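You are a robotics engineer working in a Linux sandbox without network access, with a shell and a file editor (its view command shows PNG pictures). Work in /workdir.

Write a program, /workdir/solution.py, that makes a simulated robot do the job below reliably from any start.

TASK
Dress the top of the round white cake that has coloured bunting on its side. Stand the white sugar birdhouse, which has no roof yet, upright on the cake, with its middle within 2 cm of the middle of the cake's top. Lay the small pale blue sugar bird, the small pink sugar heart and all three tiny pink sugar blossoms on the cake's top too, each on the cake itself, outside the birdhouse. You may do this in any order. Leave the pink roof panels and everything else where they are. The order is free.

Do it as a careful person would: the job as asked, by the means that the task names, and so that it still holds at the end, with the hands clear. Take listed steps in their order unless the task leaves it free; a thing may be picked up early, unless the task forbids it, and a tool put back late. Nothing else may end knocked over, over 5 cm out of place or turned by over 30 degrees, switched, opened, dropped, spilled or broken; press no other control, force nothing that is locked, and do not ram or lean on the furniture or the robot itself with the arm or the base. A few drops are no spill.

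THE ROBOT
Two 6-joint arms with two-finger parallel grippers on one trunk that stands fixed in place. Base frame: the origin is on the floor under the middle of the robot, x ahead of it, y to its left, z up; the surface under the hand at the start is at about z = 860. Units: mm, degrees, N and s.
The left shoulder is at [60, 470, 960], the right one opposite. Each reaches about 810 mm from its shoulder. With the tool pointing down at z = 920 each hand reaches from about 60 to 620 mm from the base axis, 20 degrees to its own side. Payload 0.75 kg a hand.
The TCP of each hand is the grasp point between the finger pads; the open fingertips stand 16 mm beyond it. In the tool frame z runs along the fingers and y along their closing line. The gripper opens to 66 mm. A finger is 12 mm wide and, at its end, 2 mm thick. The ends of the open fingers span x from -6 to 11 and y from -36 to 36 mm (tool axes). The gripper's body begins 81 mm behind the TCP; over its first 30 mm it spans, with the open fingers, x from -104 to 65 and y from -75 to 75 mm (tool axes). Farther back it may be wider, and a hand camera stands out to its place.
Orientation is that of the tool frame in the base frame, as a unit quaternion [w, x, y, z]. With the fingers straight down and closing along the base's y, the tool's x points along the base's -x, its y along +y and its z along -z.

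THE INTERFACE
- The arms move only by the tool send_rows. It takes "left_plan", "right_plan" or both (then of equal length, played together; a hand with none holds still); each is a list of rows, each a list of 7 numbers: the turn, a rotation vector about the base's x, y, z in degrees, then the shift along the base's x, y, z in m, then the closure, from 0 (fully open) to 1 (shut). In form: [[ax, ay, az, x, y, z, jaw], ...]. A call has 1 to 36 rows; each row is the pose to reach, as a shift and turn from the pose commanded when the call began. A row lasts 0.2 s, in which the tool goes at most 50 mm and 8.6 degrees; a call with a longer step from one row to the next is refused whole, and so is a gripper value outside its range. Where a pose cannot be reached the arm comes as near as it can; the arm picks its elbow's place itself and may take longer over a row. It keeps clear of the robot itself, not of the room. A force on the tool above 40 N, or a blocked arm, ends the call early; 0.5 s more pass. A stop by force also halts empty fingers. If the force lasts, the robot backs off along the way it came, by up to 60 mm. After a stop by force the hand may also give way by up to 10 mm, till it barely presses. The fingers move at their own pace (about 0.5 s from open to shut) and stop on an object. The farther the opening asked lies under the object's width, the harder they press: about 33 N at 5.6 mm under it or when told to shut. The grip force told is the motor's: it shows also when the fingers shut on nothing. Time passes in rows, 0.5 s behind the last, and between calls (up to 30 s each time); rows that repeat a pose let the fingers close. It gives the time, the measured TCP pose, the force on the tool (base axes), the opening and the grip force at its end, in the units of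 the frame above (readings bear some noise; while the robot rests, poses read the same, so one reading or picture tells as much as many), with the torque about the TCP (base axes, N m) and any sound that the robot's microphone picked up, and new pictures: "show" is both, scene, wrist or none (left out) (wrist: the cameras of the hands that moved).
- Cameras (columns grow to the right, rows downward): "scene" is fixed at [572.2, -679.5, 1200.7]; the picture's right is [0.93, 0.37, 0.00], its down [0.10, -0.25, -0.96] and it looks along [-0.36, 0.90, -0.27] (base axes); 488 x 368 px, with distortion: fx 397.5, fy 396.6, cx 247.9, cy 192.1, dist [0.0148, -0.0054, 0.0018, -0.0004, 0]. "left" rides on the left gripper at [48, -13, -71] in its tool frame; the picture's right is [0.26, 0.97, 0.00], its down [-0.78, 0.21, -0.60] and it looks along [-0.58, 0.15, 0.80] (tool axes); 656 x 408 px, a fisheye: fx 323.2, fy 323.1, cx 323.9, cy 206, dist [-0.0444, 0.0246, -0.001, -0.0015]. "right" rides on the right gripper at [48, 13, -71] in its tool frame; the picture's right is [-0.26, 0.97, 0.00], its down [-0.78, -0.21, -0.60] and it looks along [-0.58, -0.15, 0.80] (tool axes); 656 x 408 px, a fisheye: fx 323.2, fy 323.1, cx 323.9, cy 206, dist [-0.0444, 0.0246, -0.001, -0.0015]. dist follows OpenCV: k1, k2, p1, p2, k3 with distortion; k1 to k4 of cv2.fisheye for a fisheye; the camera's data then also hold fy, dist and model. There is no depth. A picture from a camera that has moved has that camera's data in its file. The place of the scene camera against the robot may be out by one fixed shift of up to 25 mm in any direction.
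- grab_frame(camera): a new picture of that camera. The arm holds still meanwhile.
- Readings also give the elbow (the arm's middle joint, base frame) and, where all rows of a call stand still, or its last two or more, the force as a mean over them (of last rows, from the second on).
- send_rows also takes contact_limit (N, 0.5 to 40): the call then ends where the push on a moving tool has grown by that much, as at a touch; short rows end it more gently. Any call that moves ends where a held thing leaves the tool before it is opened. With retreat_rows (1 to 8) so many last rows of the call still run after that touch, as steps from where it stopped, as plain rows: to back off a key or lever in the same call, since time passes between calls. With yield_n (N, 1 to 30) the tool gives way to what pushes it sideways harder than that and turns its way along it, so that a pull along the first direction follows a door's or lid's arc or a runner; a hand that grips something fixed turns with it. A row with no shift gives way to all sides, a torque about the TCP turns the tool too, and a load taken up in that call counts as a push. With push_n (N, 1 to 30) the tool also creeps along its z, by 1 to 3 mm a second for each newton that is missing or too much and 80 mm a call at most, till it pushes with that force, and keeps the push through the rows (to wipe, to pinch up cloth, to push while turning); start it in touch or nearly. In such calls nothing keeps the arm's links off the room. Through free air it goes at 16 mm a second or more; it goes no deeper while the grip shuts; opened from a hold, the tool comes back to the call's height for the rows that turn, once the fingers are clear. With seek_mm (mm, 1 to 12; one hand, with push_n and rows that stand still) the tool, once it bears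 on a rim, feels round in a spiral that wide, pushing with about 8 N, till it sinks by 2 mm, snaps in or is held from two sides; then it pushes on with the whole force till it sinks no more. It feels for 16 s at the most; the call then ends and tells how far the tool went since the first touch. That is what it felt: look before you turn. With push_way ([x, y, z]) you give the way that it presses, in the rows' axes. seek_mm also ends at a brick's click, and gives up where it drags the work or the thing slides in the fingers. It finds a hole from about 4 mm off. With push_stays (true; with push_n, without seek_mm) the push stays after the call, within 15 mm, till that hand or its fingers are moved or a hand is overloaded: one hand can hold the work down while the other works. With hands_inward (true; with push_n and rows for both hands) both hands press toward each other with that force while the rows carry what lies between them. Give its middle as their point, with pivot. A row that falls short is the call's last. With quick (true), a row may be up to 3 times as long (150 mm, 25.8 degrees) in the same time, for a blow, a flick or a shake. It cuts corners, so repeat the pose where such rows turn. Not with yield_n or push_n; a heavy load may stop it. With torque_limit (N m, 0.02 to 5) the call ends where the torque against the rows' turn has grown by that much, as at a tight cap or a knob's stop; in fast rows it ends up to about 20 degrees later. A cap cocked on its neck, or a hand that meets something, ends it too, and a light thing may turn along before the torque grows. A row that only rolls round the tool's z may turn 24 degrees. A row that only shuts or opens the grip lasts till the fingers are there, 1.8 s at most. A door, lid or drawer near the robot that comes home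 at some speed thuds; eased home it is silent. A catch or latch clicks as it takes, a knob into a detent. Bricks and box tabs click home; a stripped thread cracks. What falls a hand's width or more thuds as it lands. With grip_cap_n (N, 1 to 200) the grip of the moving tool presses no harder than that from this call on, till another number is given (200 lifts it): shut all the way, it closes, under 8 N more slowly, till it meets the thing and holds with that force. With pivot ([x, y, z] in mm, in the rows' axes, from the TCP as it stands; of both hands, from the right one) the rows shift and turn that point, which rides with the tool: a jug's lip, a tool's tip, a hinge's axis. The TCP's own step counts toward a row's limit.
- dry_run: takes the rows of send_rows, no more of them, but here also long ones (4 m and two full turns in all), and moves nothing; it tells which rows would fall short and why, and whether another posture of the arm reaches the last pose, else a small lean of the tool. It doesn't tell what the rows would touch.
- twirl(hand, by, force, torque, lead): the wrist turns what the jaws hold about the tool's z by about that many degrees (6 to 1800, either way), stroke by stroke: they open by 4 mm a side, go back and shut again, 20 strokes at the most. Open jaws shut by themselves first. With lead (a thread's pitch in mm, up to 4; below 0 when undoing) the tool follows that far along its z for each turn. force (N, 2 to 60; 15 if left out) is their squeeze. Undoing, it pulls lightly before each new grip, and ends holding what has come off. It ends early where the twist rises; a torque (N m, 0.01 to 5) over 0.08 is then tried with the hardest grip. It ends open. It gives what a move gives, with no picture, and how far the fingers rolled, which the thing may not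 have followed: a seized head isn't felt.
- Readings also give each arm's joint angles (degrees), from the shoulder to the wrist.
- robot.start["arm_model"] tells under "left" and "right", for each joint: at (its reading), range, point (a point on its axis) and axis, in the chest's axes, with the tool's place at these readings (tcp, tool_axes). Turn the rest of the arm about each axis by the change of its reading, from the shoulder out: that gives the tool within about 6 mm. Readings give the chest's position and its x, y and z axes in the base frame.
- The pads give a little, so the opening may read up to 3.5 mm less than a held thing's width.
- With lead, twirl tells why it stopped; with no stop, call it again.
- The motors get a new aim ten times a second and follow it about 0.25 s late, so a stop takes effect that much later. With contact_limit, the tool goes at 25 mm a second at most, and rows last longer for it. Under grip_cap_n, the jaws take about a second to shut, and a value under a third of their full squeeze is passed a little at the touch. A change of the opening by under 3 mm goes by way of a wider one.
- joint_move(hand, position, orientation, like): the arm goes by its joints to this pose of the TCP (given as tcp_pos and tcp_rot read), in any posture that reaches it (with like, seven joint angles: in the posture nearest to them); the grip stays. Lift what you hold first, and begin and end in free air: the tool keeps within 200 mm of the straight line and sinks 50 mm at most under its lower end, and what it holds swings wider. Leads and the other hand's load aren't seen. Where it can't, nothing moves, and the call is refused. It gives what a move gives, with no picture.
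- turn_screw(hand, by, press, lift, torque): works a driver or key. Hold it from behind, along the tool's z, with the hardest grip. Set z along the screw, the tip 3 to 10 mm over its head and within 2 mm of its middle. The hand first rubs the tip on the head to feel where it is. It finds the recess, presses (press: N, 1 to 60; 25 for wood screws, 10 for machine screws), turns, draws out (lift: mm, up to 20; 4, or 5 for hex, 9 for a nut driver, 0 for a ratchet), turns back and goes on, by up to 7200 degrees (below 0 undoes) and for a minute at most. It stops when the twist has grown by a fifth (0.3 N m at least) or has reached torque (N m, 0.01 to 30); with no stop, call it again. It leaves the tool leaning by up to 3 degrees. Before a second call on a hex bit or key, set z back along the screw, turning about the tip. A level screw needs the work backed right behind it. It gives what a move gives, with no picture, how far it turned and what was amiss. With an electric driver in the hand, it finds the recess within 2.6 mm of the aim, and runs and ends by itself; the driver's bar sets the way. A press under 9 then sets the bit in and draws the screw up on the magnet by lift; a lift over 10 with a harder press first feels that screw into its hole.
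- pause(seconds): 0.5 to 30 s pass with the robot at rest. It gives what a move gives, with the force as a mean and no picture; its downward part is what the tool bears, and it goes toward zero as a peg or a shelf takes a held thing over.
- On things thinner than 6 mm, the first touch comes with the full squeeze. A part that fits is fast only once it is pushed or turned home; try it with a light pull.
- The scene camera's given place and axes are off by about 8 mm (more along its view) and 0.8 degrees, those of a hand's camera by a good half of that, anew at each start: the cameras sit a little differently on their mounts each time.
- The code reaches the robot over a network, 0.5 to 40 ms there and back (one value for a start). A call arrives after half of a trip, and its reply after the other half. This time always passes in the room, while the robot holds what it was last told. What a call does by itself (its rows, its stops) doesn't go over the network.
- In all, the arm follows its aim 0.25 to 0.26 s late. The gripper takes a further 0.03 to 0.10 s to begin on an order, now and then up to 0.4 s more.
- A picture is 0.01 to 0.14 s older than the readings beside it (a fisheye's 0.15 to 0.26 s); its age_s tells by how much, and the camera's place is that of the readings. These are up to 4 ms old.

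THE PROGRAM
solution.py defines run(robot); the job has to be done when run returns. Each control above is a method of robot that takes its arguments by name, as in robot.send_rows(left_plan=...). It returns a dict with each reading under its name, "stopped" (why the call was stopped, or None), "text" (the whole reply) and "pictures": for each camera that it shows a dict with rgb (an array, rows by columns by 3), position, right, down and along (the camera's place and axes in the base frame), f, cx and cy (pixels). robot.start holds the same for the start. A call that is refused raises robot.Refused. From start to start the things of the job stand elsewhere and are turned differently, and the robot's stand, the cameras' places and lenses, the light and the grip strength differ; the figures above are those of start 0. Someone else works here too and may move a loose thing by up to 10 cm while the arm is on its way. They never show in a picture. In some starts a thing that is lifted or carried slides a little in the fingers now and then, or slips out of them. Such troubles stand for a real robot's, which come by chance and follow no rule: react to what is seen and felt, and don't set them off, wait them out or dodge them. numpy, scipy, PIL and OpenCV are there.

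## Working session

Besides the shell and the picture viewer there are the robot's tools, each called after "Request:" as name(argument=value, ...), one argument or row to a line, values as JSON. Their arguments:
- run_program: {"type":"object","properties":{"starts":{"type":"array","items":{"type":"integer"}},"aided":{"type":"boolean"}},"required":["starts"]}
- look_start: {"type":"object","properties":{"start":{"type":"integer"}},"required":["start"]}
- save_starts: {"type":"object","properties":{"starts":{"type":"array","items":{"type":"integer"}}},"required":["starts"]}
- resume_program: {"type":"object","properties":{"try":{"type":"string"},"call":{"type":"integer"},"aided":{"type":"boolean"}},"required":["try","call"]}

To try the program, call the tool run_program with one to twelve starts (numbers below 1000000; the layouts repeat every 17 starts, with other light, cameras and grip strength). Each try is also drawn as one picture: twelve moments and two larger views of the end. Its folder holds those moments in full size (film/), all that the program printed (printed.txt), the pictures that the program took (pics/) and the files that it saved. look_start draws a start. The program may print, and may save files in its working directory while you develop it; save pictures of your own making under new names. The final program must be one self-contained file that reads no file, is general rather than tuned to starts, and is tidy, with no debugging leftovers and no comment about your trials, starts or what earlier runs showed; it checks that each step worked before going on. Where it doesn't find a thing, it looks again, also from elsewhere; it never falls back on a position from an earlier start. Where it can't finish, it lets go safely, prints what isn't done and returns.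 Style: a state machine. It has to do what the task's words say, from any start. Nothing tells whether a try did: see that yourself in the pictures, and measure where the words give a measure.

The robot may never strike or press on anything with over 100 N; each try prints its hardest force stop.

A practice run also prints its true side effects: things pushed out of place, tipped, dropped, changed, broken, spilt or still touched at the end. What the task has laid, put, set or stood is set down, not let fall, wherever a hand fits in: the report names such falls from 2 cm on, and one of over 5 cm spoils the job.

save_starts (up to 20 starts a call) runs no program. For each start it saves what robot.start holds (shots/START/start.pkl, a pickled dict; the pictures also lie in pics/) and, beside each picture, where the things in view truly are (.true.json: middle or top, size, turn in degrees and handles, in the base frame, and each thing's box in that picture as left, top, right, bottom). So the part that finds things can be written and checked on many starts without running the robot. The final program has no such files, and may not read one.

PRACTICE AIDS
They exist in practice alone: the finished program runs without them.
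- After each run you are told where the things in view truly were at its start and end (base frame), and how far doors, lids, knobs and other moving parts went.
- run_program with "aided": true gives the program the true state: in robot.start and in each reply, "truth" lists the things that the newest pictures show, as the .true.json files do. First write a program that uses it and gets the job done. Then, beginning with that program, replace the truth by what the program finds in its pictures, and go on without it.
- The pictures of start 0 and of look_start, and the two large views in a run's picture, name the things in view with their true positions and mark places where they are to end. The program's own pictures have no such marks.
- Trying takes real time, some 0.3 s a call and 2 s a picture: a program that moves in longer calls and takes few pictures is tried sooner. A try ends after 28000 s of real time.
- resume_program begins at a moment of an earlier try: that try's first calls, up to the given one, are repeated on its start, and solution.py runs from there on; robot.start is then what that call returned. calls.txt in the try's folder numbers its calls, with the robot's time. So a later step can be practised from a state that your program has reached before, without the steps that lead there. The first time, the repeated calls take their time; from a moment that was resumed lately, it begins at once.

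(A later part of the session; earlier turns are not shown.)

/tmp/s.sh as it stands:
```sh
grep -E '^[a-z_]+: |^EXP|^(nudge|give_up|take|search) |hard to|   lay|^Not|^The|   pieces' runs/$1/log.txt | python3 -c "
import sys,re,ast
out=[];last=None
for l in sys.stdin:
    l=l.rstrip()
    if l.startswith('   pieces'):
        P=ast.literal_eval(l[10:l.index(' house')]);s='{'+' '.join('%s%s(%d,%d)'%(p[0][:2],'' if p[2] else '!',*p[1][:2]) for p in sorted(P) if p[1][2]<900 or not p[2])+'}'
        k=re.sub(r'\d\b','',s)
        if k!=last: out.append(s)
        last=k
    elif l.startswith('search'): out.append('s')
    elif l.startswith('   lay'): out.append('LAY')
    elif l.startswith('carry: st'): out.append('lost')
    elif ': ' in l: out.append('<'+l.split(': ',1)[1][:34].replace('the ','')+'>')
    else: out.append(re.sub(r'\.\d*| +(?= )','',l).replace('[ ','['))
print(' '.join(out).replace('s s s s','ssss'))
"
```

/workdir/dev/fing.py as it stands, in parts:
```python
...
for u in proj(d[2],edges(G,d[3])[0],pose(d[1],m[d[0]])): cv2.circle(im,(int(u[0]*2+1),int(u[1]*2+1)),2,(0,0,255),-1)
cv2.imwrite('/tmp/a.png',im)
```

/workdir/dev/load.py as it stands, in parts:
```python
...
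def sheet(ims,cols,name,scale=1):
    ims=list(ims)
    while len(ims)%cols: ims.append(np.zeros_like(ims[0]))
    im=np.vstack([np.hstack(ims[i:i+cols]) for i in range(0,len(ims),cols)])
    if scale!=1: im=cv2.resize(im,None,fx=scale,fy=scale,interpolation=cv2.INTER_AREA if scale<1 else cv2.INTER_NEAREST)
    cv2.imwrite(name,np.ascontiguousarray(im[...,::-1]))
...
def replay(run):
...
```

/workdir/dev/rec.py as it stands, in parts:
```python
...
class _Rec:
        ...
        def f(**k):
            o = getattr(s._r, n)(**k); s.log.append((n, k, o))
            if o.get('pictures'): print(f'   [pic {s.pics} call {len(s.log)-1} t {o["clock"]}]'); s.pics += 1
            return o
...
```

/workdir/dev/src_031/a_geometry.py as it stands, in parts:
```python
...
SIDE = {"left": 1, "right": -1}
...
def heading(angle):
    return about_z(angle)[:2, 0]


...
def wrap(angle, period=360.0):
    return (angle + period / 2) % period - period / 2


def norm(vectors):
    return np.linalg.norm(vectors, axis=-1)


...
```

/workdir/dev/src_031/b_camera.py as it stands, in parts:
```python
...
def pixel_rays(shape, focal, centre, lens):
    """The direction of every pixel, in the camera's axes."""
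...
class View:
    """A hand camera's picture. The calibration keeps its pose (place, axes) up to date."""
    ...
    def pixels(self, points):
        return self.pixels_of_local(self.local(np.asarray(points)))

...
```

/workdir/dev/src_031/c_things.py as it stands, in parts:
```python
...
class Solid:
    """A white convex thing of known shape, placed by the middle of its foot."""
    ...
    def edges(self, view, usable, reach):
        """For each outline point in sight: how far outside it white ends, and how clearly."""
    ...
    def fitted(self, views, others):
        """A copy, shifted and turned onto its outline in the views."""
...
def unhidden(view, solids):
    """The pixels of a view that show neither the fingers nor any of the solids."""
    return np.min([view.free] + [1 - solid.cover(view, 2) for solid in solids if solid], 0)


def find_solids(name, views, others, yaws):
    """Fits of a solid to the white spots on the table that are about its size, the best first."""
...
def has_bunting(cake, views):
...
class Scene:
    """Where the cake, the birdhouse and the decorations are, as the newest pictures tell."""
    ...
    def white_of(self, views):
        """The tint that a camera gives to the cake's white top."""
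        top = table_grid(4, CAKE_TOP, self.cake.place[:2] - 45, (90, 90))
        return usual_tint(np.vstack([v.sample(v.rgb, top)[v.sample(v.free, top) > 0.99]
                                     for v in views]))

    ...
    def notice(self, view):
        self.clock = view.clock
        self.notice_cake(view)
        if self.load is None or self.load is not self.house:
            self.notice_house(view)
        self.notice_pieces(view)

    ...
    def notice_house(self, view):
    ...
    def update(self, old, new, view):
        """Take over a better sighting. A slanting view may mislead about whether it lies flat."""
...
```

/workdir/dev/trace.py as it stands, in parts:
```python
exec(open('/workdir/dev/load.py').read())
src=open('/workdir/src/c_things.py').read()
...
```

Request:
run_program(
  starts=[108110,86871,31415,42425,53537,75758],
)

```text
start 108110: the program ran to its end; ended at 412 s after 182 calls; force stops 0; side effects: none; picture: runs/032_start108110/film.png
truly, at the start (base frame, mm): sugar bird middle [423.0, 130.0, 862.0], turned -25.0 degrees; display cake top top [340.0, 0.0, 960.0], turned -90.0 degrees; sugar blossom middle [243.0, -71.0, 862.0], turned -93.0 degrees; sugar blossom middle [480.0, 241.0, 862.0], turned -19.0 degrees; sugar heart middle [259.0, 153.0, 861.0], turned -173.0 degrees; sugar birdhouse middle [459.0, -151.0, 905.0], turned 0.0 degrees; display cake middle [340.0, 0.0, 910.0], turned -90.0 degrees; sugar roof panel middle [642.0, -153.0, 877.0], turned -84.0 degrees
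truly, at the end (base frame, mm): sugar bird middle [293.0, 14.0, 962.0], turned -75.0 degrees; display cake top top [340.0, -1.0, 960.0], turned -90.0 degrees; sugar blossom middle [316.0, -45.0, 962.0], turned -175.0 degrees; sugar blossom middle [362.0, 40.0, 962.0], turned -79.0 degrees; sugar heart middle [317.0, 45.0, 961.0], turned 14.0 degrees; sugar birdhouse middle [342.0, -1.0, 1005.0], turned 50.0 degrees
truly, parts that move: plunger button slides from 0 (shut) to 5 (open) mm: -0 at the start, -0 to -0 on the way, -0 at the end; turntable plate turns from 0 (shut) to 360 (open) degrees: -0 at the start, -0 to -0 on the way, -0 at the end
The cake is dressed.

start 86871: the program ran to its end; ended at 341 s after 158 calls; force stops 0; side effects: none; picture: runs/032_start86871/film.png
truly, at the start (base frame, mm): sugar bird middle [363.0, 326.0, 862.0], turned 58.0 degrees; display cake top top [340.0, 50.0, 960.0], turned -90.0 degrees; sugar blossom middle [235.0, -180.0, 862.0], turned 166.0 degrees; sugar blossom middle [296.0, -180.0, 862.0], turned -172.0 degrees; sugar blossom middle [409.0, 167.0, 862.0], turned 37.0 degrees; sugar heart middle [332.0, 160.0, 861.0], turned 104.0 degrees; sugar birdhouse middle [387.0, -236.0, 905.0], turned 0.0 degrees; display cake middle [340.0, 50.0, 910.0], turned -90.0 degrees; sugar roof panel middle [642.0, -103.0, 877.0], turned -84.0 degrees
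truly, at the end (base frame, mm): sugar bird middle [294.0, 55.0, 962.0], turned -75.0 degrees; display cake top top [340.0, 50.0, 960.0], turned -89.0 degrees; sugar blossom middle [315.0, 7.0, 962.0], turned 168.0 degrees; sugar blossom middle [319.0, 96.0, 962.0], turned 42.0 degrees; sugar heart middle [374.0, 11.0, 961.0], turned 161.0 degrees; sugar birdhouse middle [342.0, 49.0, 1005.0], turned 56.0 degrees
truly, parts that move: plunger button slides from 0 (shut) to 5 (open) mm: -0 at the start, -0 to -0 on the way, -0 at the end; turntable plate turns from 0 (shut) to 360 (open) degrees: -0 at the start, -0 to -0 on the way, -0 at the end
The cake is dressed.

start 31415: the program ran to its end; ended at 379 s after 165 calls; force stops 0; side effects: none; picture: runs/032_start31415/film.png
truly, at the start (base frame, mm): sugar bird middle [482.0, 270.0, 862.0], turned -18.0 degrees; display cake top top [340.0, 0.0, 960.0], turned -90.0 degrees; sugar blossom middle [368.0, -287.0, 862.0], turned -130.0 degrees; sugar blossom middle [331.0, -202.0, 862.0], turned 30.0 degrees; sugar blossom middle [405.0, 233.0, 862.0], turned -115.0 degrees; sugar heart middle [371.0, 257.0, 861.0], turned 145.0 degrees; sugar birdhouse middle [422.0, -307.0, 905.0], turned 0.0 degrees; display cake middle [340.0, 0.0, 910.0], turned -90.0 degrees; kitchen scale tare button middle [524.0, 680.0, 879.0], slid to -0.0 (shut 0.0, open 2.0); dried paste offcut middle [541.0, 624.0, 862.0], turned -55.0 degrees; sugar roof panel middle [642.0, -153.0, 877.0], turned -84.0 degrees; drying pad middle [645.0, -195.0, 869.0], turned -87.0 degrees; sugar roof panel middle [648.0, -237.0, 877.0], turned -93.0 degrees; gum paste ball middle [600.0, 530.0, 884.0]; kitchen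 scale middle [610.0, 735.0, 869.0], turned -90.0 degrees
truly, at the end (base frame, mm): sugar bird middle [301.0, 20.0, 962.0], turned -77.0 degrees; display cake top top [340.0, 0.0, 960.0], turned -90.0 degrees; sugar blossom middle [374.0, -37.0, 962.0], turned -69.0 degrees; sugar blossom middle [314.0, -42.0, 962.0], turned 39.0 degrees; sugar blossom middle [390.0, -1.0, 962.0], turned -133.0 degrees; sugar heart middle [367.0, 43.0, 961.0], turned 15.0 degrees; sugar birdhouse middle [335.0, 1.0, 1005.0], turned 60.0 degrees
truly, parts that move: kitchen scale tare button slides from 0 (shut) to 2 (open) mm: -0 at the start, -0 to -0 on the way, -0 at the end; plunger button slides from 0 (shut) to 5 (open) mm: -0 at the start, -0 to -0 on the way, -0 at the end; turntable plate turns from 0 (shut) to 360 (open) degrees: -0 at the start, -0 to -0 on the way, -0 at the end
The cake is dressed.

start 42425: the program ran to its end; ended at 357 s after 159 calls; force stops 0; side effects: none; picture: runs/032_start42425/film.png
truly, at the start (base frame, mm): sugar bird middle [455.0, 281.0, 862.0], turned -100.0 degrees; display cake top top [340.0, 0.0, 960.0], turned -90.0 degrees; sugar blossom middle [281.0, -134.0, 862.0], turned -126.0 degrees; sugar blossom middle [413.0, -279.0, 862.0], turned -19.0 degrees; sugar blossom middle [401.0, 311.0, 862.0], turned -22.0 degrees; sugar heart middle [456.0, 87.0, 861.0], turned -51.0 degrees; sugar birdhouse middle [355.0, -233.0, 905.0], turned 0.0 degrees; display cake middle [340.0, 0.0, 910.0], turned -90.0 degrees
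truly, at the end (base frame, mm): sugar bird middle [294.0, 21.0, 962.0], turned 126.0 degrees; display cake top top [340.0, 0.0, 960.0], turned -90.0 degrees; sugar blossom middle [383.0, -20.0, 962.0], turned -85.0 degrees; sugar blossom middle [324.0, 44.0, 962.0], turned 21.0 degrees; sugar heart middle [367.0, 47.0, 961.0], turned -74.0 degrees; sugar birdhouse middle [341.0, -2.0, 1005.0], turned 51.0 degrees
truly, parts that move: plunger button slides from 0 (shut) to 5 (open) mm: -0 at the start, -0 to -0 on the way, -0 at the end; turntable plate turns from 0 (shut) to 360 (open) degrees: -0 at the start, -0 to -0 on the way, -0 at the end; kitchen scale tare button slides from 0 (shut) to 2 (open) mm: -0 at the start, -0 to -0 on the way, -0 at the end
The cake is dressed.

start 53537: the program ran to its end; ended at 408 s after 185 calls; force stops 0; side effects: none; picture: runs/032_start53537/film.png
truly, at the start (base frame, mm): sugar bird middle [422.0, 124.0, 862.0], turned 33.0 degrees; display cake top top [340.0, 0.0, 960.0], turned -90.0 degrees; sugar blossom middle [301.0, -209.0, 862.0], turned 55.0 degrees; sugar blossom middle [512.0, 257.0, 862.0], turned -107.0 degrees; sugar heart middle [263.0, 134.0, 861.0], turned -84.0 degrees; sugar birdhouse middle [441.0, -316.0, 905.0], turned 0.0 degrees; display cake middle [340.0, 0.0, 910.0], turned -90.0 degrees; sugar perch middle [602.0, 245.0, 880.0], turned -90.0 degrees
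truly, at the end (base frame, mm): sugar bird middle [296.0, 22.0, 962.0], turned 142.0 degrees; sugar blossom middle [315.0, -43.0, 962.0], turned 92.0 degrees; sugar blossom middle [366.0, 44.0, 962.0], turned -152.0 degrees; sugar heart middle [388.0, 0.0, 961.0], turned -83.0 degrees; sugar birdhouse middle [341.0, 3.0, 1005.0], turned 60.0 degrees
truly, parts that move: plunger button slides from 0 (shut) to 5 (open) mm: -0 at the start, -0 to -0 on the way, -0 at the end; turntable plate turns from 0 (shut) to 360 (open) degrees: -0 at the start, -0 to -0 on the way, -0 at the end
The cake is dressed.

start 75758: the program ran to its end; ended at 347 s after 157 calls; force stops 0; side effects: none; picture: runs/032_start75758/film.png
truly, at the start (base frame, mm): sugar bird middle [475.0, 78.0, 862.0], turned -77.0 degrees; display cake top top [340.0, 0.0, 960.0], turned -90.0 degrees; sugar blossom middle [381.0, -176.0, 862.0], turned 124.0 degrees; sugar blossom middle [370.0, -233.0, 862.0], turned -135.0 degrees; sugar heart middle [262.0, 127.0, 861.0], turned -52.0 degrees; sugar birdhouse middle [435.0, -152.0, 905.0], turned 0.0 degrees; display cake middle [340.0, 0.0, 910.0], turned -90.0 degrees
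truly, at the end (base frame, mm): sugar bird middle [299.0, 14.0, 962.0], turned -76.0 degrees; display cake top top [340.0, 0.0, 960.0], turned -90.0 degrees; sugar blossom middle [371.0, -31.0, 962.0], turned 148.0 degrees; sugar blossom middle [314.0, -43.0, 962.0], turned -119.0 degrees; sugar blossom middle [390.0, -1.0, 962.0], turned -60.0 degrees; sugar heart middle [366.0, 44.0, 961.0], turned -80.0 degrees; sugar birdhouse middle [338.0, 1.0, 1005.0], turned 60.0 degrees
truly, parts that move: plunger button slides from 0 (shut) to 5 (open) mm: -0 at the start, -0 to -0 on the way, -0 at the end; turntable plate turns from 0 (shut) to 360 (open) degrees: -0 at the start, -0 to -0 on the way, -0 at the end
The cake is dressed.
```

```bash
cd /workdir && for r in runs/032*; do echo "== $r"; bash /tmp/s.sh $(basename $r); done; grep -n -E "^(align|approach|take) birdhouse|house fit|^align:|pic" runs/032_start108110/log.txt | tail -50
```

```text
== runs/032_start108110
{bi(420,126) bl(240,-72) bl(433,-109) bl(480,238) he(259,150)} take bird [418 127 882 -70 15] LAY {bl(240,-72) bl(433,-109) bl(480,236) he(259,150)} take heart [261 150 882 53 0] LAY {bl(240,-72) bl(433,-109) bl(480,236)} take blossom [481 236 882 -19 8] LAY {bl(240,-72) bl(433,-109)} take blossom [240 -72 882 52 8] LAY {bl(435,-109)} take birdhouse [454 -155 973 -1 8] LAY {bl(434,-110)} take blossom [435 -107 882 118 8] LAY {} take birdhouse [466 -237 973 29 8] LAY The cake is dressed
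== runs/032_start31415
{bi(475,272) bl(329,-200) bl(368,-285) bl(401,237) he(366,259)} take bird [474 273 882 -61 0] LAY {bl(329,-200) bl(368,-285) bl(402,236) he(366,259)} <heart isn't under hand> {bl(329,-200) bl(368,-285) bl(400,236) he(387,310)} take heart [390 309 882 -5 8] LAY {bl(329,-200) bl(368,-285) bl(400,236)} take blossom [402 236 882 -42 15] LAY {bl(329,-200) bl(368,-285)} take blossom [331 -201 882 28 0] LAY {bl(366,-286)} take blossom [366 -285 882 -20 21] LAY {} take birdhouse [421 -305 973 0 8] LAY The cake is dressed
== runs/032_start42425
{bi(458,280) bl(282,-138) bl(405,307) bl(414,-285) he(460,84)} take bird [457 279 882 36 0] LAY {bl(282,-138) bl(406,306) bl(414,-285) he(461,84)} take heart [462 81 882 -97 15] LAY {bl(282,-138) bl(406,306) bl(414,-285)} take blossom [407 307 882 -20 0] LAY {bl(282,-138) bl(414,-285)} take blossom [283 -139 882 88 8] LAY {bl(414,-285)} take blossom [414 -284 882 124 15] LAY {} take birdhouse [356 -238 973 -0 8] LAY The cake is dressed
== runs/032_start53537
{bi(425,121) bl(304,-209) bl(486,-172) bl(516,259) he(268,134)} take bird [427 122 882 -173 15] LAY {bl(304,-209) bl(486,-172) bl(516,259) he(268,134)} take heart [268 136 882 -38 15] LAY {bl(304,-209) bl(486,-172) bl(516,259)} take blossom [516 257 882 -34 8] LAY {bl(304,-209) bl(486,-172)} take blossom [486 -172 882 20 0] LAY {bl(304,-208)} take blossom [305 -209 882 55 8] LAY {} s take heart [327 17 982 -41 15] LAY take birdhouse [444 -316 973 -1 15] LAY The cake is dressed
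== runs/032_start75758
{bi(477,82) bl(373,-233) bl(384,-174) bl(451,234) he(267,130)} take bird [477 84 882 -122 8] LAY {bl(373,-233) bl(384,-174) bl(451,234) he(267,130)} take heart [267 129 882 -98 8] LAY {bl(373,-233) bl(384,-174) bl(452,233)} take blossom [451 232 882 -23 15] LAY {bl(373,-233) bl(384,-174)} take blossom [384 -175 882 16 15] LAY {bl(372,-231)} take blossom [374 -231 882 45 0] LAY {} take birdhouse [438 -151 973 -1 15] LAY The cake is dressed
== runs/032_start86871
{bi(367,324) bl(243,-181) bl(303,-181) bl(414,166) he(336,159)} take bird [367 322 882 15 0] LAY {bl(243,-181) bl(303,-181) bl(415,167) he(336,159)} take heart [337 160 882 -119 21] LAY {bl(243,-181) bl(303,-181) bl(415,169)} take blossom [415 167 882 -108 8] LAY {bl(243,-181) bl(303,-181)} take blossom [242 -181 882 57 8] LAY {bl(302,-182)} take blossom [303 -183 882 9 21] LAY {} take birdhouse [394 -237 973 -1 21] LAY The cake is dressed
88:   [pic 18 call 64 t 169.2]
89:   house fit [ 120.42 -157.3     0.  ] -2 0 0.0
91:   [pic 19 call 67 t 178.8]
92:   house fit [ 120.42 -157.3     0.  ] -2 0 0.0
104:   [pic 20 call 76 t 196.1]
105:   house fit [ 118.9  -158.82    0.  ] -3 29 0.71
114:   [pic 21 call 85 t 208.2]
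115:   house fit [ 117.6  -155.15    0.  ] -1 102 0.86
119:   [pic 22 call 87 t 219.8]
120:   house fit [ 116.69 -152.51    0.  ] -2 6 0.33
122:   [pic 23 call 90 t 226.2]
123:   house fit [ 118.44 -153.81    0.  ] -1 0 0.0
135:   [pic 24 call 99 t 242.3]
136:   house fit [ 118.34 -152.04    0.  ] -2 92 0.88
145:   [pic 25 call 108 t 252.5]
146:   house fit [ 117.49 -152.36    0.  ] 0 116 0.91
149:approach birdhouse [ 357.  -53. 1020.   60.    0.]
150:   [pic 26 call 109 t 257.6]
151:   house fit [ 115.01 -151.29    0.  ] -1 114 0.9
152:align birdhouse [ 439. -156. 1011.   -0.    8.]
153:   [pic 27 call 112 t 261.7]
154:   house fit [ 117.04 -151.4     0.  ] -2 80 0.67
156:take birdhouse [ 454. -155.  973.   -1.    8.]
166:   [pic 28 call 121 t 280.9]
176:   [pic 29 call 128 t 290.4]
181:   [pic 30 call 133 t 299.6]
182:   house fit [ 126.51 -233.77    0.  ] 29 130 0.88
186:   [pic 31 call 134 t 305.7]
187:   house fit [ 126.88 -235.97    0.  ] 29 0 0.0
189:   [pic 32 call 137 t 314.7]
190:   house fit [ 126.88 -235.97    0.  ] 29 0 0.0
202:   [pic 33 call 146 t 332.8]
203:   house fit [ 130.4  -235.63    0.  ] 29 86 0.87
212:   [pic 34 call 155 t 343.9]
213:   house fit [ 130.21 -234.      0.  ] 30 116 0.89
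216:approach birdhouse [ 313.  -46. 1020.   40.    0.]
217:   [pic 35 call 156 t 348.2]
218:   house fit [ 128.39 -233.6     0.  ] 29 130 0.89
219:align birdhouse [ 452. -247. 1011.   30.    8.]
220:   [pic 36 call 159 t 352.3]
221:   house fit [ 128.44 -233.37    0.  ] 29 75 0.85
223:take birdhouse [ 466. -237.  973.   29.    8.]
233:   [pic 37 call 167 t 370.4]
243:   [pic 38 call 174 t 379.9]
248:   [pic 39 call 178 t 389.1]
249:   house fit [  0.25  -1.26 100.  ] 49 13 0.48
250:   [pic 40 call 179 t 393.1]
251:   house fit [  2.12  -0.36 100.  ] 51 51 0.78
255:   [pic 41 call 181 t 405.2]
256:   house fit [ -0.97  -3.31 100.  ] 48 32 0.68
```

```bash
cd /workdir && sed -n 150,225p runs/031_start108110/calls.txt | cut -c1-220
```

```text
150 373.4 s send_rows
151 378.4 s send_rows
152 380.7 s send_rows
153 382.0 s send_rows
154 383.1 s send_rows
155 384.8 s send_rows
156 385.5 s joint_move
157 387.3 s send_rows
158 399.6 s send_rows
159 401.6 s send_rows
160 403.0 s send_rows
161 404.1 s send_rows
162 405.7 s send_rows
163 406.5 s joint_move
164 408.2 s send_rows
165 417.8 s send_rows
166 419.7 s send_rows
167 421.1 s send_rows
168 422.2 s send_rows
169 423.8 s send_rows
170 424.5 s joint_move
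171 426.3 s send_rows
172 435.8 s send_rows
173 438.0 s send_rows
174 439.3 s send_rows
175 440.4 s send_rows
176 442.1 s send_rows
177 444.2 s send_rows
178 445.7 s send_rows
179 446.5 s send_rows
180 449.6 s send_rows
181 450.5 s send_rows
182 451.9 s send_rows
183 458.2 s send_rows
184 462.5 s send_rows
185 463.9 s send_rows
186 464.7 s send_rows
187 466.0 s send_rows
188 467.0 s send_rows
189 467.9 s send_rows
190 468.8 s send_rows
191 471.7 s send_rows
192 475.7 s send_rows
193 476.4 s joint_move
194 478.4 s send_rows
195 482.9 s send_rows
196 491.9 s send_rows
197 499.9 s send_rows
198 502.2 s send_rows
199 505.8 s send_rows
200 507.6 s send_rows
201 508.3 s send_rows
202 509.1 s send_rows
203 510.2 s send_rows
204 511.1 s send_rows
205 515.1 s send_rows
206 516.0 s send_rows
207 517.3 s send_rows
208 522.3 s send_rows
209 524.5 s send_rows
210 525.4 s send_rows
211 526.2 s send_rows
212 527.3 s send_rows
213 528.3 s send_rows
214 529.4 s send_rows
215 530.7 s send_rows
216 531.5 s joint_move
217 533.2 s send_rows
218 536.2 s send_rows
219 544.9 s send_rows
220 545.8 s send_rows
221 552.0 s send_rows
222 558.4 s send_rows
223 565.5 s send_rows
```

View /workdir/runs/031_start108110/film.png

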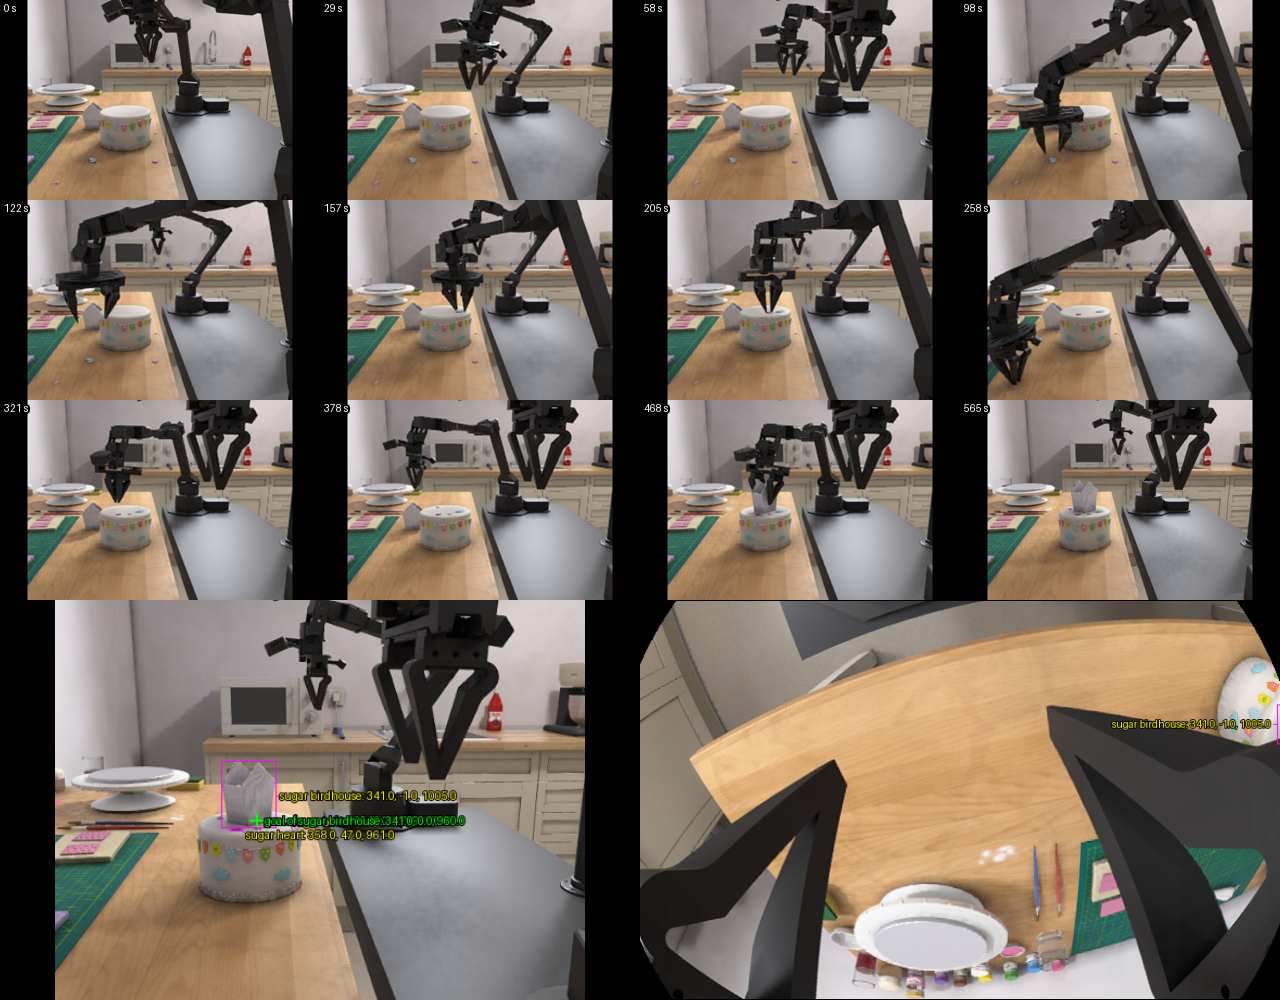

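```bash
cd /workdir && cat > /tmp/n1.py <<'EOF'
exec(open('/workdir/dev/load.py').read())
run=sys.argv[1]; idx=eval(sys.argv[2])
L,V,C=replay(run)
cake=next(f for f in find_solids("cake",V[:10],[],(0,)) if f.support>0.4 and has_bunting(f,V[:10]))
S=Scene(cake,V[:10])
ims=[]
for i in range(10,max(idx)+1):
    v=V[i]
    if i in idx:
        fit=S.house.fitted([v],[S.cake])
        pts,out,miss,drop=fit.edges(v,unhidden(v,[S.cake]),3)
        im=cv2.resize(v.rgb,None,fx=2,fy=2)
        for p,m,d in zip(v.pixels(pts),miss,drop):
            cv2.circle(im,tuple(int(2*x) for x in p),3,(0,255,0) if d>0.07 and abs(m)<1.8 else (255,0,0) if d<=0.07 else (0,0,255),-1)
        print(i,fit.place,fit.yaw,fit.sighted,fit.support);print(miss);print(drop)
        ims.append(im)
    S.notice(v)
sheet(ims,1,'/tmp/a.png',0.9)
EOF
python /tmp/n1.py 032_start108110 "[26,27]"
grep -h -A3 -E "^align birdhouse" runs/0{2[5-9],3*}_start*/log.txt | grep "house fit" | awk '{print $(NF-1), $NF}' | sort -k2 -n | head -30 | tr '\n' ';'
```

```text
26 [ 454.23 -154.51  860.  ] -0.7728125025180941 114 0.8968253968253969
[ 0.   0.   0.   0.   0.   0.   0.5  0.5  0.5  0.5  0.   0.   0.   0.   0.   0.5  0.   0.   0.   0.   0.   0.   0.   0.   0.   0.  -0.5  0.   1.  -0.5 -0.5 -0.5  0.   0.   0.5  0.5  0.5  0.5  1.
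  1.   1.   1.5  1.   1.   0.5  0.5  0.5  0.5  0.5  0.5  0.   0.   0.   0.  -0.5 -0.5 -0.5 -1.  -1.5 -3.  -2.  -0.5  0.   0.5  0.5  0.5  0.5  0.   0.   0.   0.   0.   0.   0.   0.   0.  -0.5 -0.5
  0.   0.   0.   0.   0.   0.   0.   0.   0.   0.   0.   0.   0.   0.   0.   0.   0.5  0.5  0.5  0.5  0.   0.   0.5  0.5  0.   0.5  0.   0.   0.5  0.   0.   0.   0.   0.   0. ]
[0.33 0.32 0.32 0.31 0.32 0.32 0.33 0.32 0.32 0.3  0.31 0.31 0.31 0.31 0.25 0.28 0.3  0.3  0.3  0.3  0.3  0.3  0.29 0.29 0.31 0.3  0.29 0.27 0.3  0.31 0.32 0.31 0.3  0.3  0.29 0.3  0.3  0.31 0.31
 0.31 0.29 0.31 0.31 0.32 0.35 0.34 0.35 0.35 0.36 0.36 0.36 0.34 0.36 0.34 0.36 0.36 0.35 0.35 0.36 0.2  0.18 0.28 0.33 0.34 0.34 0.33 0.31 0.3  0.3  0.31 0.31 0.31 0.31 0.32 0.32 0.31 0.31 0.31
 0.31 0.31 0.33 0.33 0.33 0.33 0.34 0.34 0.33 0.32 0.32 0.32 0.32 0.33 0.32 0.31 0.33 0.34 0.34 0.34 0.37 0.38 0.38 0.38 0.39 0.38 0.37 0.37 0.38 0.37 0.37 0.38 0.36 0.37 0.36]
27 [ 456.26 -154.63  860.  ] -1.596871610220787 80 0.6739130434782609
[ 0.   0.   0.   0.   0.   0.   0.   0.   0.   0.   0.5  0.   0.  -0.5 -1.5 -2.  -2.  -2.  -2.  -2.  -2.  -2.  -2.  -2.  -2.  -2.  -2.  -1.5  0.  -1.  -1.5 -1.5 -1.5 -1.  -0.5 -0.5 -0.5  0.   0.
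  0.   0.   0.5  0.5  0.   1.   0.5  1.   1.   0.5  0.5  0.5  0.5  0.5  0.5  0.5  0.   0.   0.  -0.5  2.   1.5  1.5  1.5  0.   0.   0.   0.   0.   0.   0.   0.   0.   0.   0.   0.   0. ]
[0.35 0.34 0.35 0.36 0.34 0.33 0.32 0.32 0.32 0.32 0.32 0.33 0.27 0.1  0.34 0.32 0.31 0.31 0.32 0.32 0.31 0.33 0.32 0.32 0.32 0.32 0.31 0.3  0.29 0.31 0.31 0.32 0.31 0.31 0.32 0.32 0.31 0.31 0.32
 0.33 0.32 0.3  0.32 0.32 0.33 0.35 0.35 0.35 0.37 0.38 0.36 0.37 0.36 0.34 0.34 0.36 0.35 0.33 0.34 0.35 0.32 0.36 0.38 0.39 0.41 0.4  0.42 0.43 0.45 0.42 0.39 0.39 0.38 0.36 0.35 0.34]
44 0.54;80 0.67;100 0.71;37 0.73;41 0.74;48 0.77;48 0.78;51 0.78;48 0.8;69 0.81;129 0.82;65 0.83;66 0.83;77 0.83;63 0.84;64 0.84;67 0.84;70 0.84;70 0.84;66 0.85;67 0.85;67 0.85;69 0.85;72 0.85;74 0.85;75 0.85;75 0.85;76 0.85;77 0.85;77 0.85;
```

View /tmp/a.png

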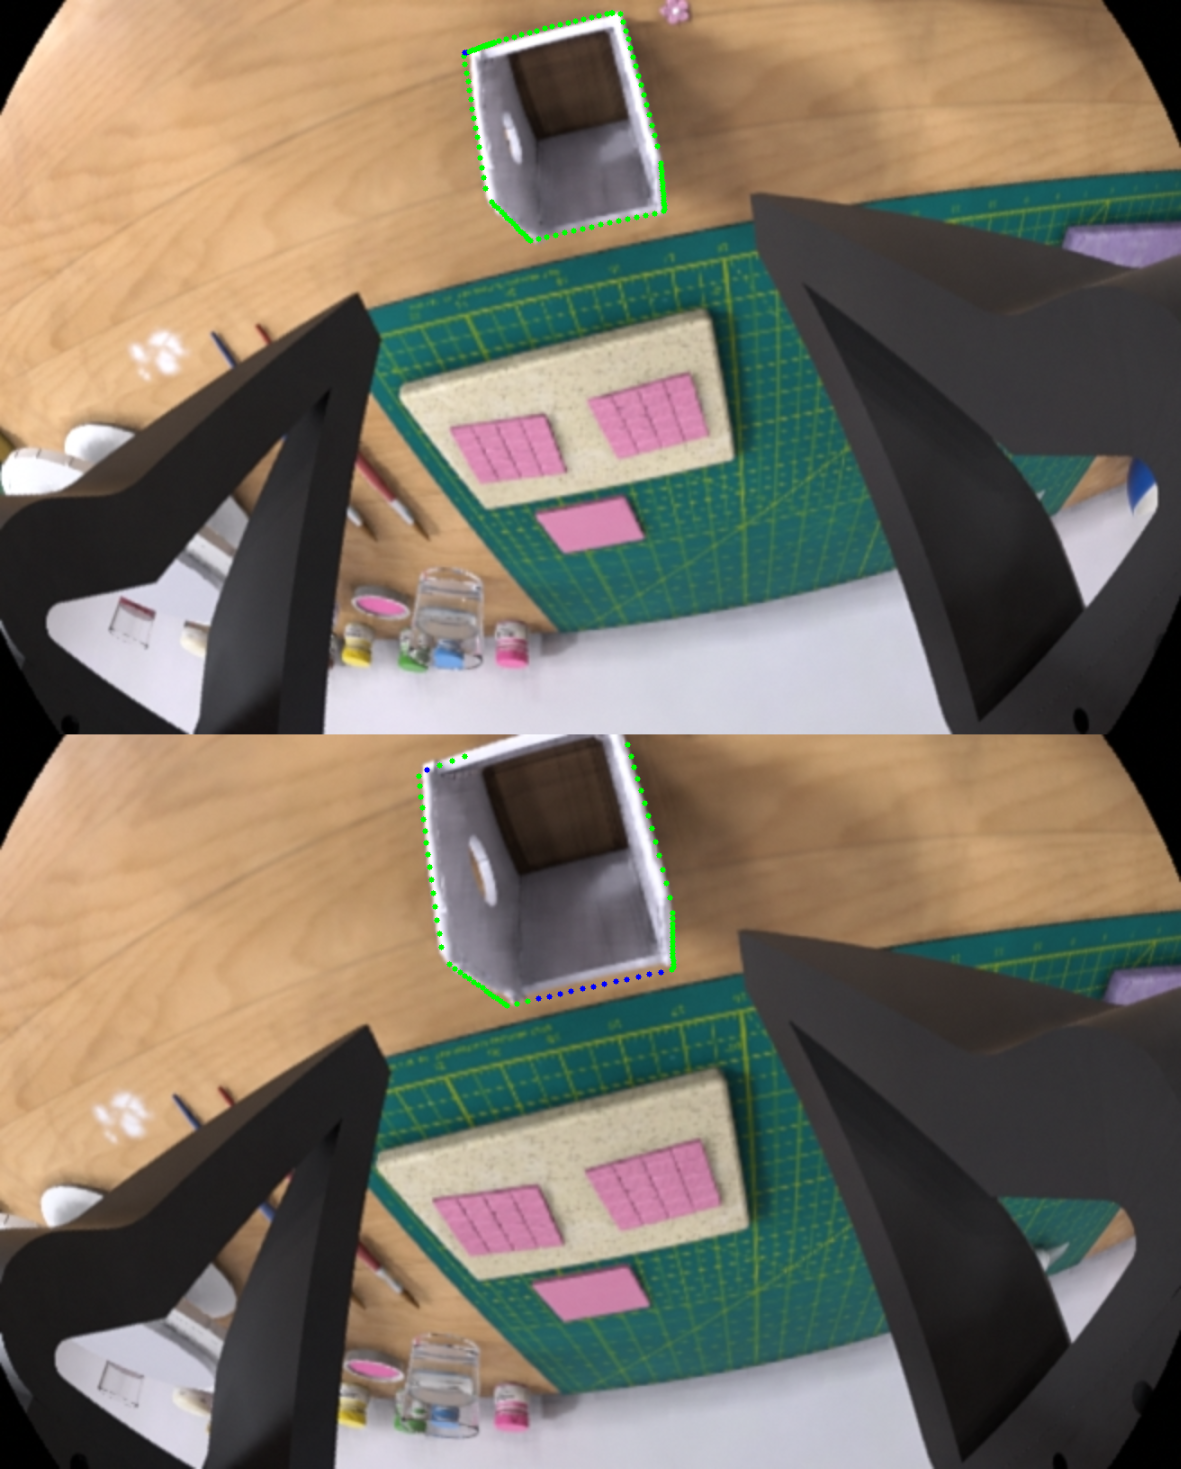

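```bash
cd /workdir && nproc; ls -la runs/0{28,29,30,32}_start*/log.pkl | awk '{print $5,$9}' | head -50 | tr '\n' ' '; ls /tmp/cal_* | wc -l
cat > /tmp/n2.py <<'EOF'
# collect (scene state, approach view, align view) of birdhouse grasps
exec(open('/workdir/dev/load.py').read())
import re
from multiprocessing import Pool
cv2.setNumThreads(1)
def work(run):
    try:
        txt=open(f'/workdir/runs/{run}/log.txt').read()
        L,V,C=replay(run)
    except Exception as e:
        return []
    cake=next(f for f in find_solids("cake",V[:10],[],(0,)) if f.support>0.4 and has_bunting(f,V[:10]))
    S=Scene.__new__(Scene);S.cake=cake
    white={h:S.white_of([v for v in V[:10] if v.hand==h]) for h in SIDE}
    out=[]
    for m in re.finditer(r'approach birdhouse.*\n   \[pic (\d+).*\n   house fit \[(.*)\] (\S+) .*\nalign birdhouse.*\n   \[pic (\d+)',txt):
        a,b=int(m[1]),int(m[4]);d=np.array(m[2].split(),float)
        if d[2]>50: continue
        h=Solid('birdhouse',cake.place+d,float(m[3])).fitted([V[a]],[cake])
        vs=[]
        for v in (V[a],V[b]):
            s=dict(v.__dict__);s.pop('rays');vs.append(s)
        out.append((run,cake.place,h.place,h.yaw,white,vs))
    return out
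runs=sorted(os.path.basename(os.path.dirname(f)) for f in glob.glob('/workdir/runs/0[23]*/log.pkl') if int(os.path.basename(os.path.dirname(f))[:3])>=28)
with Pool(4) as p: R=sum(p.map(work,runs,1),[])
print(len(runs),len(R))
pickle.dump(R,open('/tmp/house_cases.pkl','wb'))
EOF
time OMP_NUM_THREADS=1 OPENBLAS_NUM_THREADS=1 python /tmp/n2.py
```

```text
2
35496281 runs/028_start39/log.pkl 34675246 runs/028_start40/log.pkl 34683044 runs/028_start42/log.pkl 37921617 runs/028_start43/log.pkl 32260511 runs/028_start45/log.pkl 32250698 runs/028_start46/log.pkl 34677531 runs/028_start48/log.pkl 32267014 runs/028_start50/log.pkl 32256515 runs/028_start51/log.pkl 34680202 runs/028_start53/log.pkl 36302498 runs/028_start54/log.pkl 36331186 runs/029_start109/log.pkl 33065504 runs/029_start55/log.pkl 35512141 runs/029_start60/log.pkl 38751262 runs/029_start64/log.pkl 39587866 runs/029_start66/log.pkl 31441928 runs/029_start69/log.pkl 32252386 runs/029_start78/log.pkl 36317451 runs/029_start81/log.pkl 37968484 runs/029_start83/log.pkl 31449416 runs/029_start86/log.pkl 32262401 runs/030_start1003/log.pkl 36320810 runs/030_start10502/log.pkl 31447158 runs/030_start12345/log.pkl 34683678 runs/030_start2017/log.pkl 33059032 runs/030_start3150/log.pkl 38764656 runs/030_start4444/log.pkl 34705502 runs/030_start5291/log.pkl 33070305 runs/030_start6006/log.pkl 37130919 runs/030_start7345/log.pkl 32262966 runs/030_start8120/log.pkl 34681857 runs/030_start9871/log.pkl 36329831 runs/032_start108110/log.pkl 34682330 runs/032_start31415/log.pkl 32257422 runs/032_start42425/log.pkl 36334786 runs/032_start53537/log.pkl 32251159 runs/032_start75758/log.pkl 31447072 runs/032_start86871/log.pkl 108
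38 45
real	0m50.310s
user	1m35.334s
sys	0m3.156s
```

```bash
cd /workdir && cat > /tmp/n3.py <<'EOF'
exec(open('/workdir/dev/load.py').read())
from multiprocessing import Pool
cv2.setNumThreads(1)
R=pickle.load(open('/tmp/house_cases.pkl','rb'))
def mk(s):
    v=View.__new__(View);v.__dict__.update(s);v.rays=pixel_rays(v.rgb.shape[:2],tuple(v.focal),tuple(v.centre),v.lens);return v
def work(k):
    run,cp,hp,hy,white,vs=R[k];rng=np.random.default_rng(k);out=[]
    for which,s in zip(('approach','align'),vs):
        v=mk(s)
        for d,dy in ((0,0),(3,2),(10,5),(16,0),(20,10),(25,0),(30,20),(0,30),(15,45),(40,0),(60,30)):
            S=Scene.__new__(Scene);S.cake=Solid('cake',cp);S.white=white
            S.house=Solid('birdhouse',hp+np.r_[d*heading(rng.uniform(0,360)),0],hy+dy*rng.choice([-1,1]))
            S.notice_house(v);h=S.house
            if h is None: r='none'
            elif h.seen!=v.clock: r='stale'
            elif norm(h.place-hp)<4.5 and abs(wrap(h.yaw-hy,180))<6: r='ok'
            else: r='WRONG';print(run,which,d,dy,h.place-hp,wrap(h.yaw-hy,180),h.sighted,h.support)
            out.append((which,d,dy,r))
    return out
with Pool(2) as p: O=sum(p.map(work,range(len(R)),1),[])
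for key in sorted({o[:3] for o in O}): print(key,dict(Counter(o[3] for o in O if o[:3]==key)))
EOF
time OMP_NUM_THREADS=1 OPENBLAS_NUM_THREADS=1 python /tmp/n3.py
```

```text
('align', 0, 0) {'ok': 44, 'stale': 1}
('align', 0, 30) {'stale': 16, 'ok': 28, 'WRONG': 1}
('align', 3, 2) {'ok': 44, 'stale': 1}
('align', 10, 5) {'ok': 44, 'stale': 1}
('align', 15, 45) {'stale': 45}
('align', 16, 0) {'ok': 43, 'stale': 2}
('align', 20, 10) {'ok': 24, 'stale': 21}
('align', 25, 0) {'ok': 10, 'stale': 35}
('align', 30, 20) {'stale': 42, 'none': 3}
('align', 40, 0) {'none': 25, 'stale': 19, 'ok': 1}
('align', 60, 30) {'none': 35, 'stale': 8, 'ok': 2}
('approach', 0, 0) {'ok': 43, 'stale': 2}
('approach', 0, 30) {'ok': 24, 'stale': 19, 'WRONG': 2}
('approach', 3, 2) {'ok': 43, 'stale': 2}
('approach', 10, 5) {'ok': 43, 'stale': 2}
('approach', 15, 45) {'stale': 45}
('approach', 16, 0) {'ok': 43, 'stale': 2}
('approach', 20, 10) {'ok': 27, 'stale': 18}
('approach', 25, 0) {'ok': 8, 'stale': 35, 'none': 2}
('approach', 30, 20) {'stale': 40, 'ok': 1, 'none': 4}
('approach', 40, 0) {'ok': 10, 'none': 15, 'stale': 20}
('approach', 60, 30) {'ok': 14, 'none': 26, 'stale': 5}
real	0m57.790s
user	1m52.674s
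sys	0m0.247s
```

```bash
cd /workdir && cat > /tmp/n4.py <<'EOF'
exec(open('/workdir/dev/load.py').read())
R=pickle.load(open('/tmp/house_cases.pkl','rb'))
def mk(s):
    v=View.__new__(View);v.__dict__.update(s);v.rays=pixel_rays(v.rgb.shape[:2],tuple(v.focal),tuple(v.centre),v.lens);return v
ims=[]
for run,cp,hp,hy,white,vs in R:
    for which,s in zip(('approach','align'),vs):
        v=mk(s);cake=Solid('cake',cp);t=time.time();fit=Solid('birdhouse',hp,hy).fitted([v],[cake]);t=time.time()-t
        if fit.support<0.8 or fit.sighted<50:
            print(run,which,fit.sighted,round(fit.support,2),round(t,3))
            pts,out,miss,drop=fit.edges(v,unhidden(v,[cake]),3);im=v.rgb.copy()
            for p,m,d in zip(v.pixels(pts),miss,drop):
                cv2.circle(im,tuple(int(x) for x in p),2,(0,255,0) if d>0.07 and abs(m)<1.8 else (255,0,0) if d<=0.07 else (0,0,255),-1)
            cv2.putText(im,f'{run} {which} {fit.sighted} {fit.support:.2f}',(5,395),0,0.7,(255,255,0),2);ims.append(im)
sheet(ims,3,'/tmp/a.png',0.75)
EOF
python /tmp/n4.py; grep -l -E "house fit.* 44 0.54" runs/*/log.txt; grep -c "birdhouse isn't under" runs/*/log.txt | grep -v ':0'
```

```text
028_start54 approach 38 0.76 0.013
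028_start54 align 37 0.73 0.013
028_start54 align 47 0.73 0.013
029_start60 align 100 0.71 0.016
030_start12345 approach 37 0.76 0.014
030_start12345 align 46 0.78 0.015
032_start108110 align 79 0.79 0.019
runs/027_start15/log.txt
runs/010_start7/log.txt:1
runs/021_start47/log.txt:1
runs/027_start3/log.txt:1
runs/028_start54/log.txt:1
```

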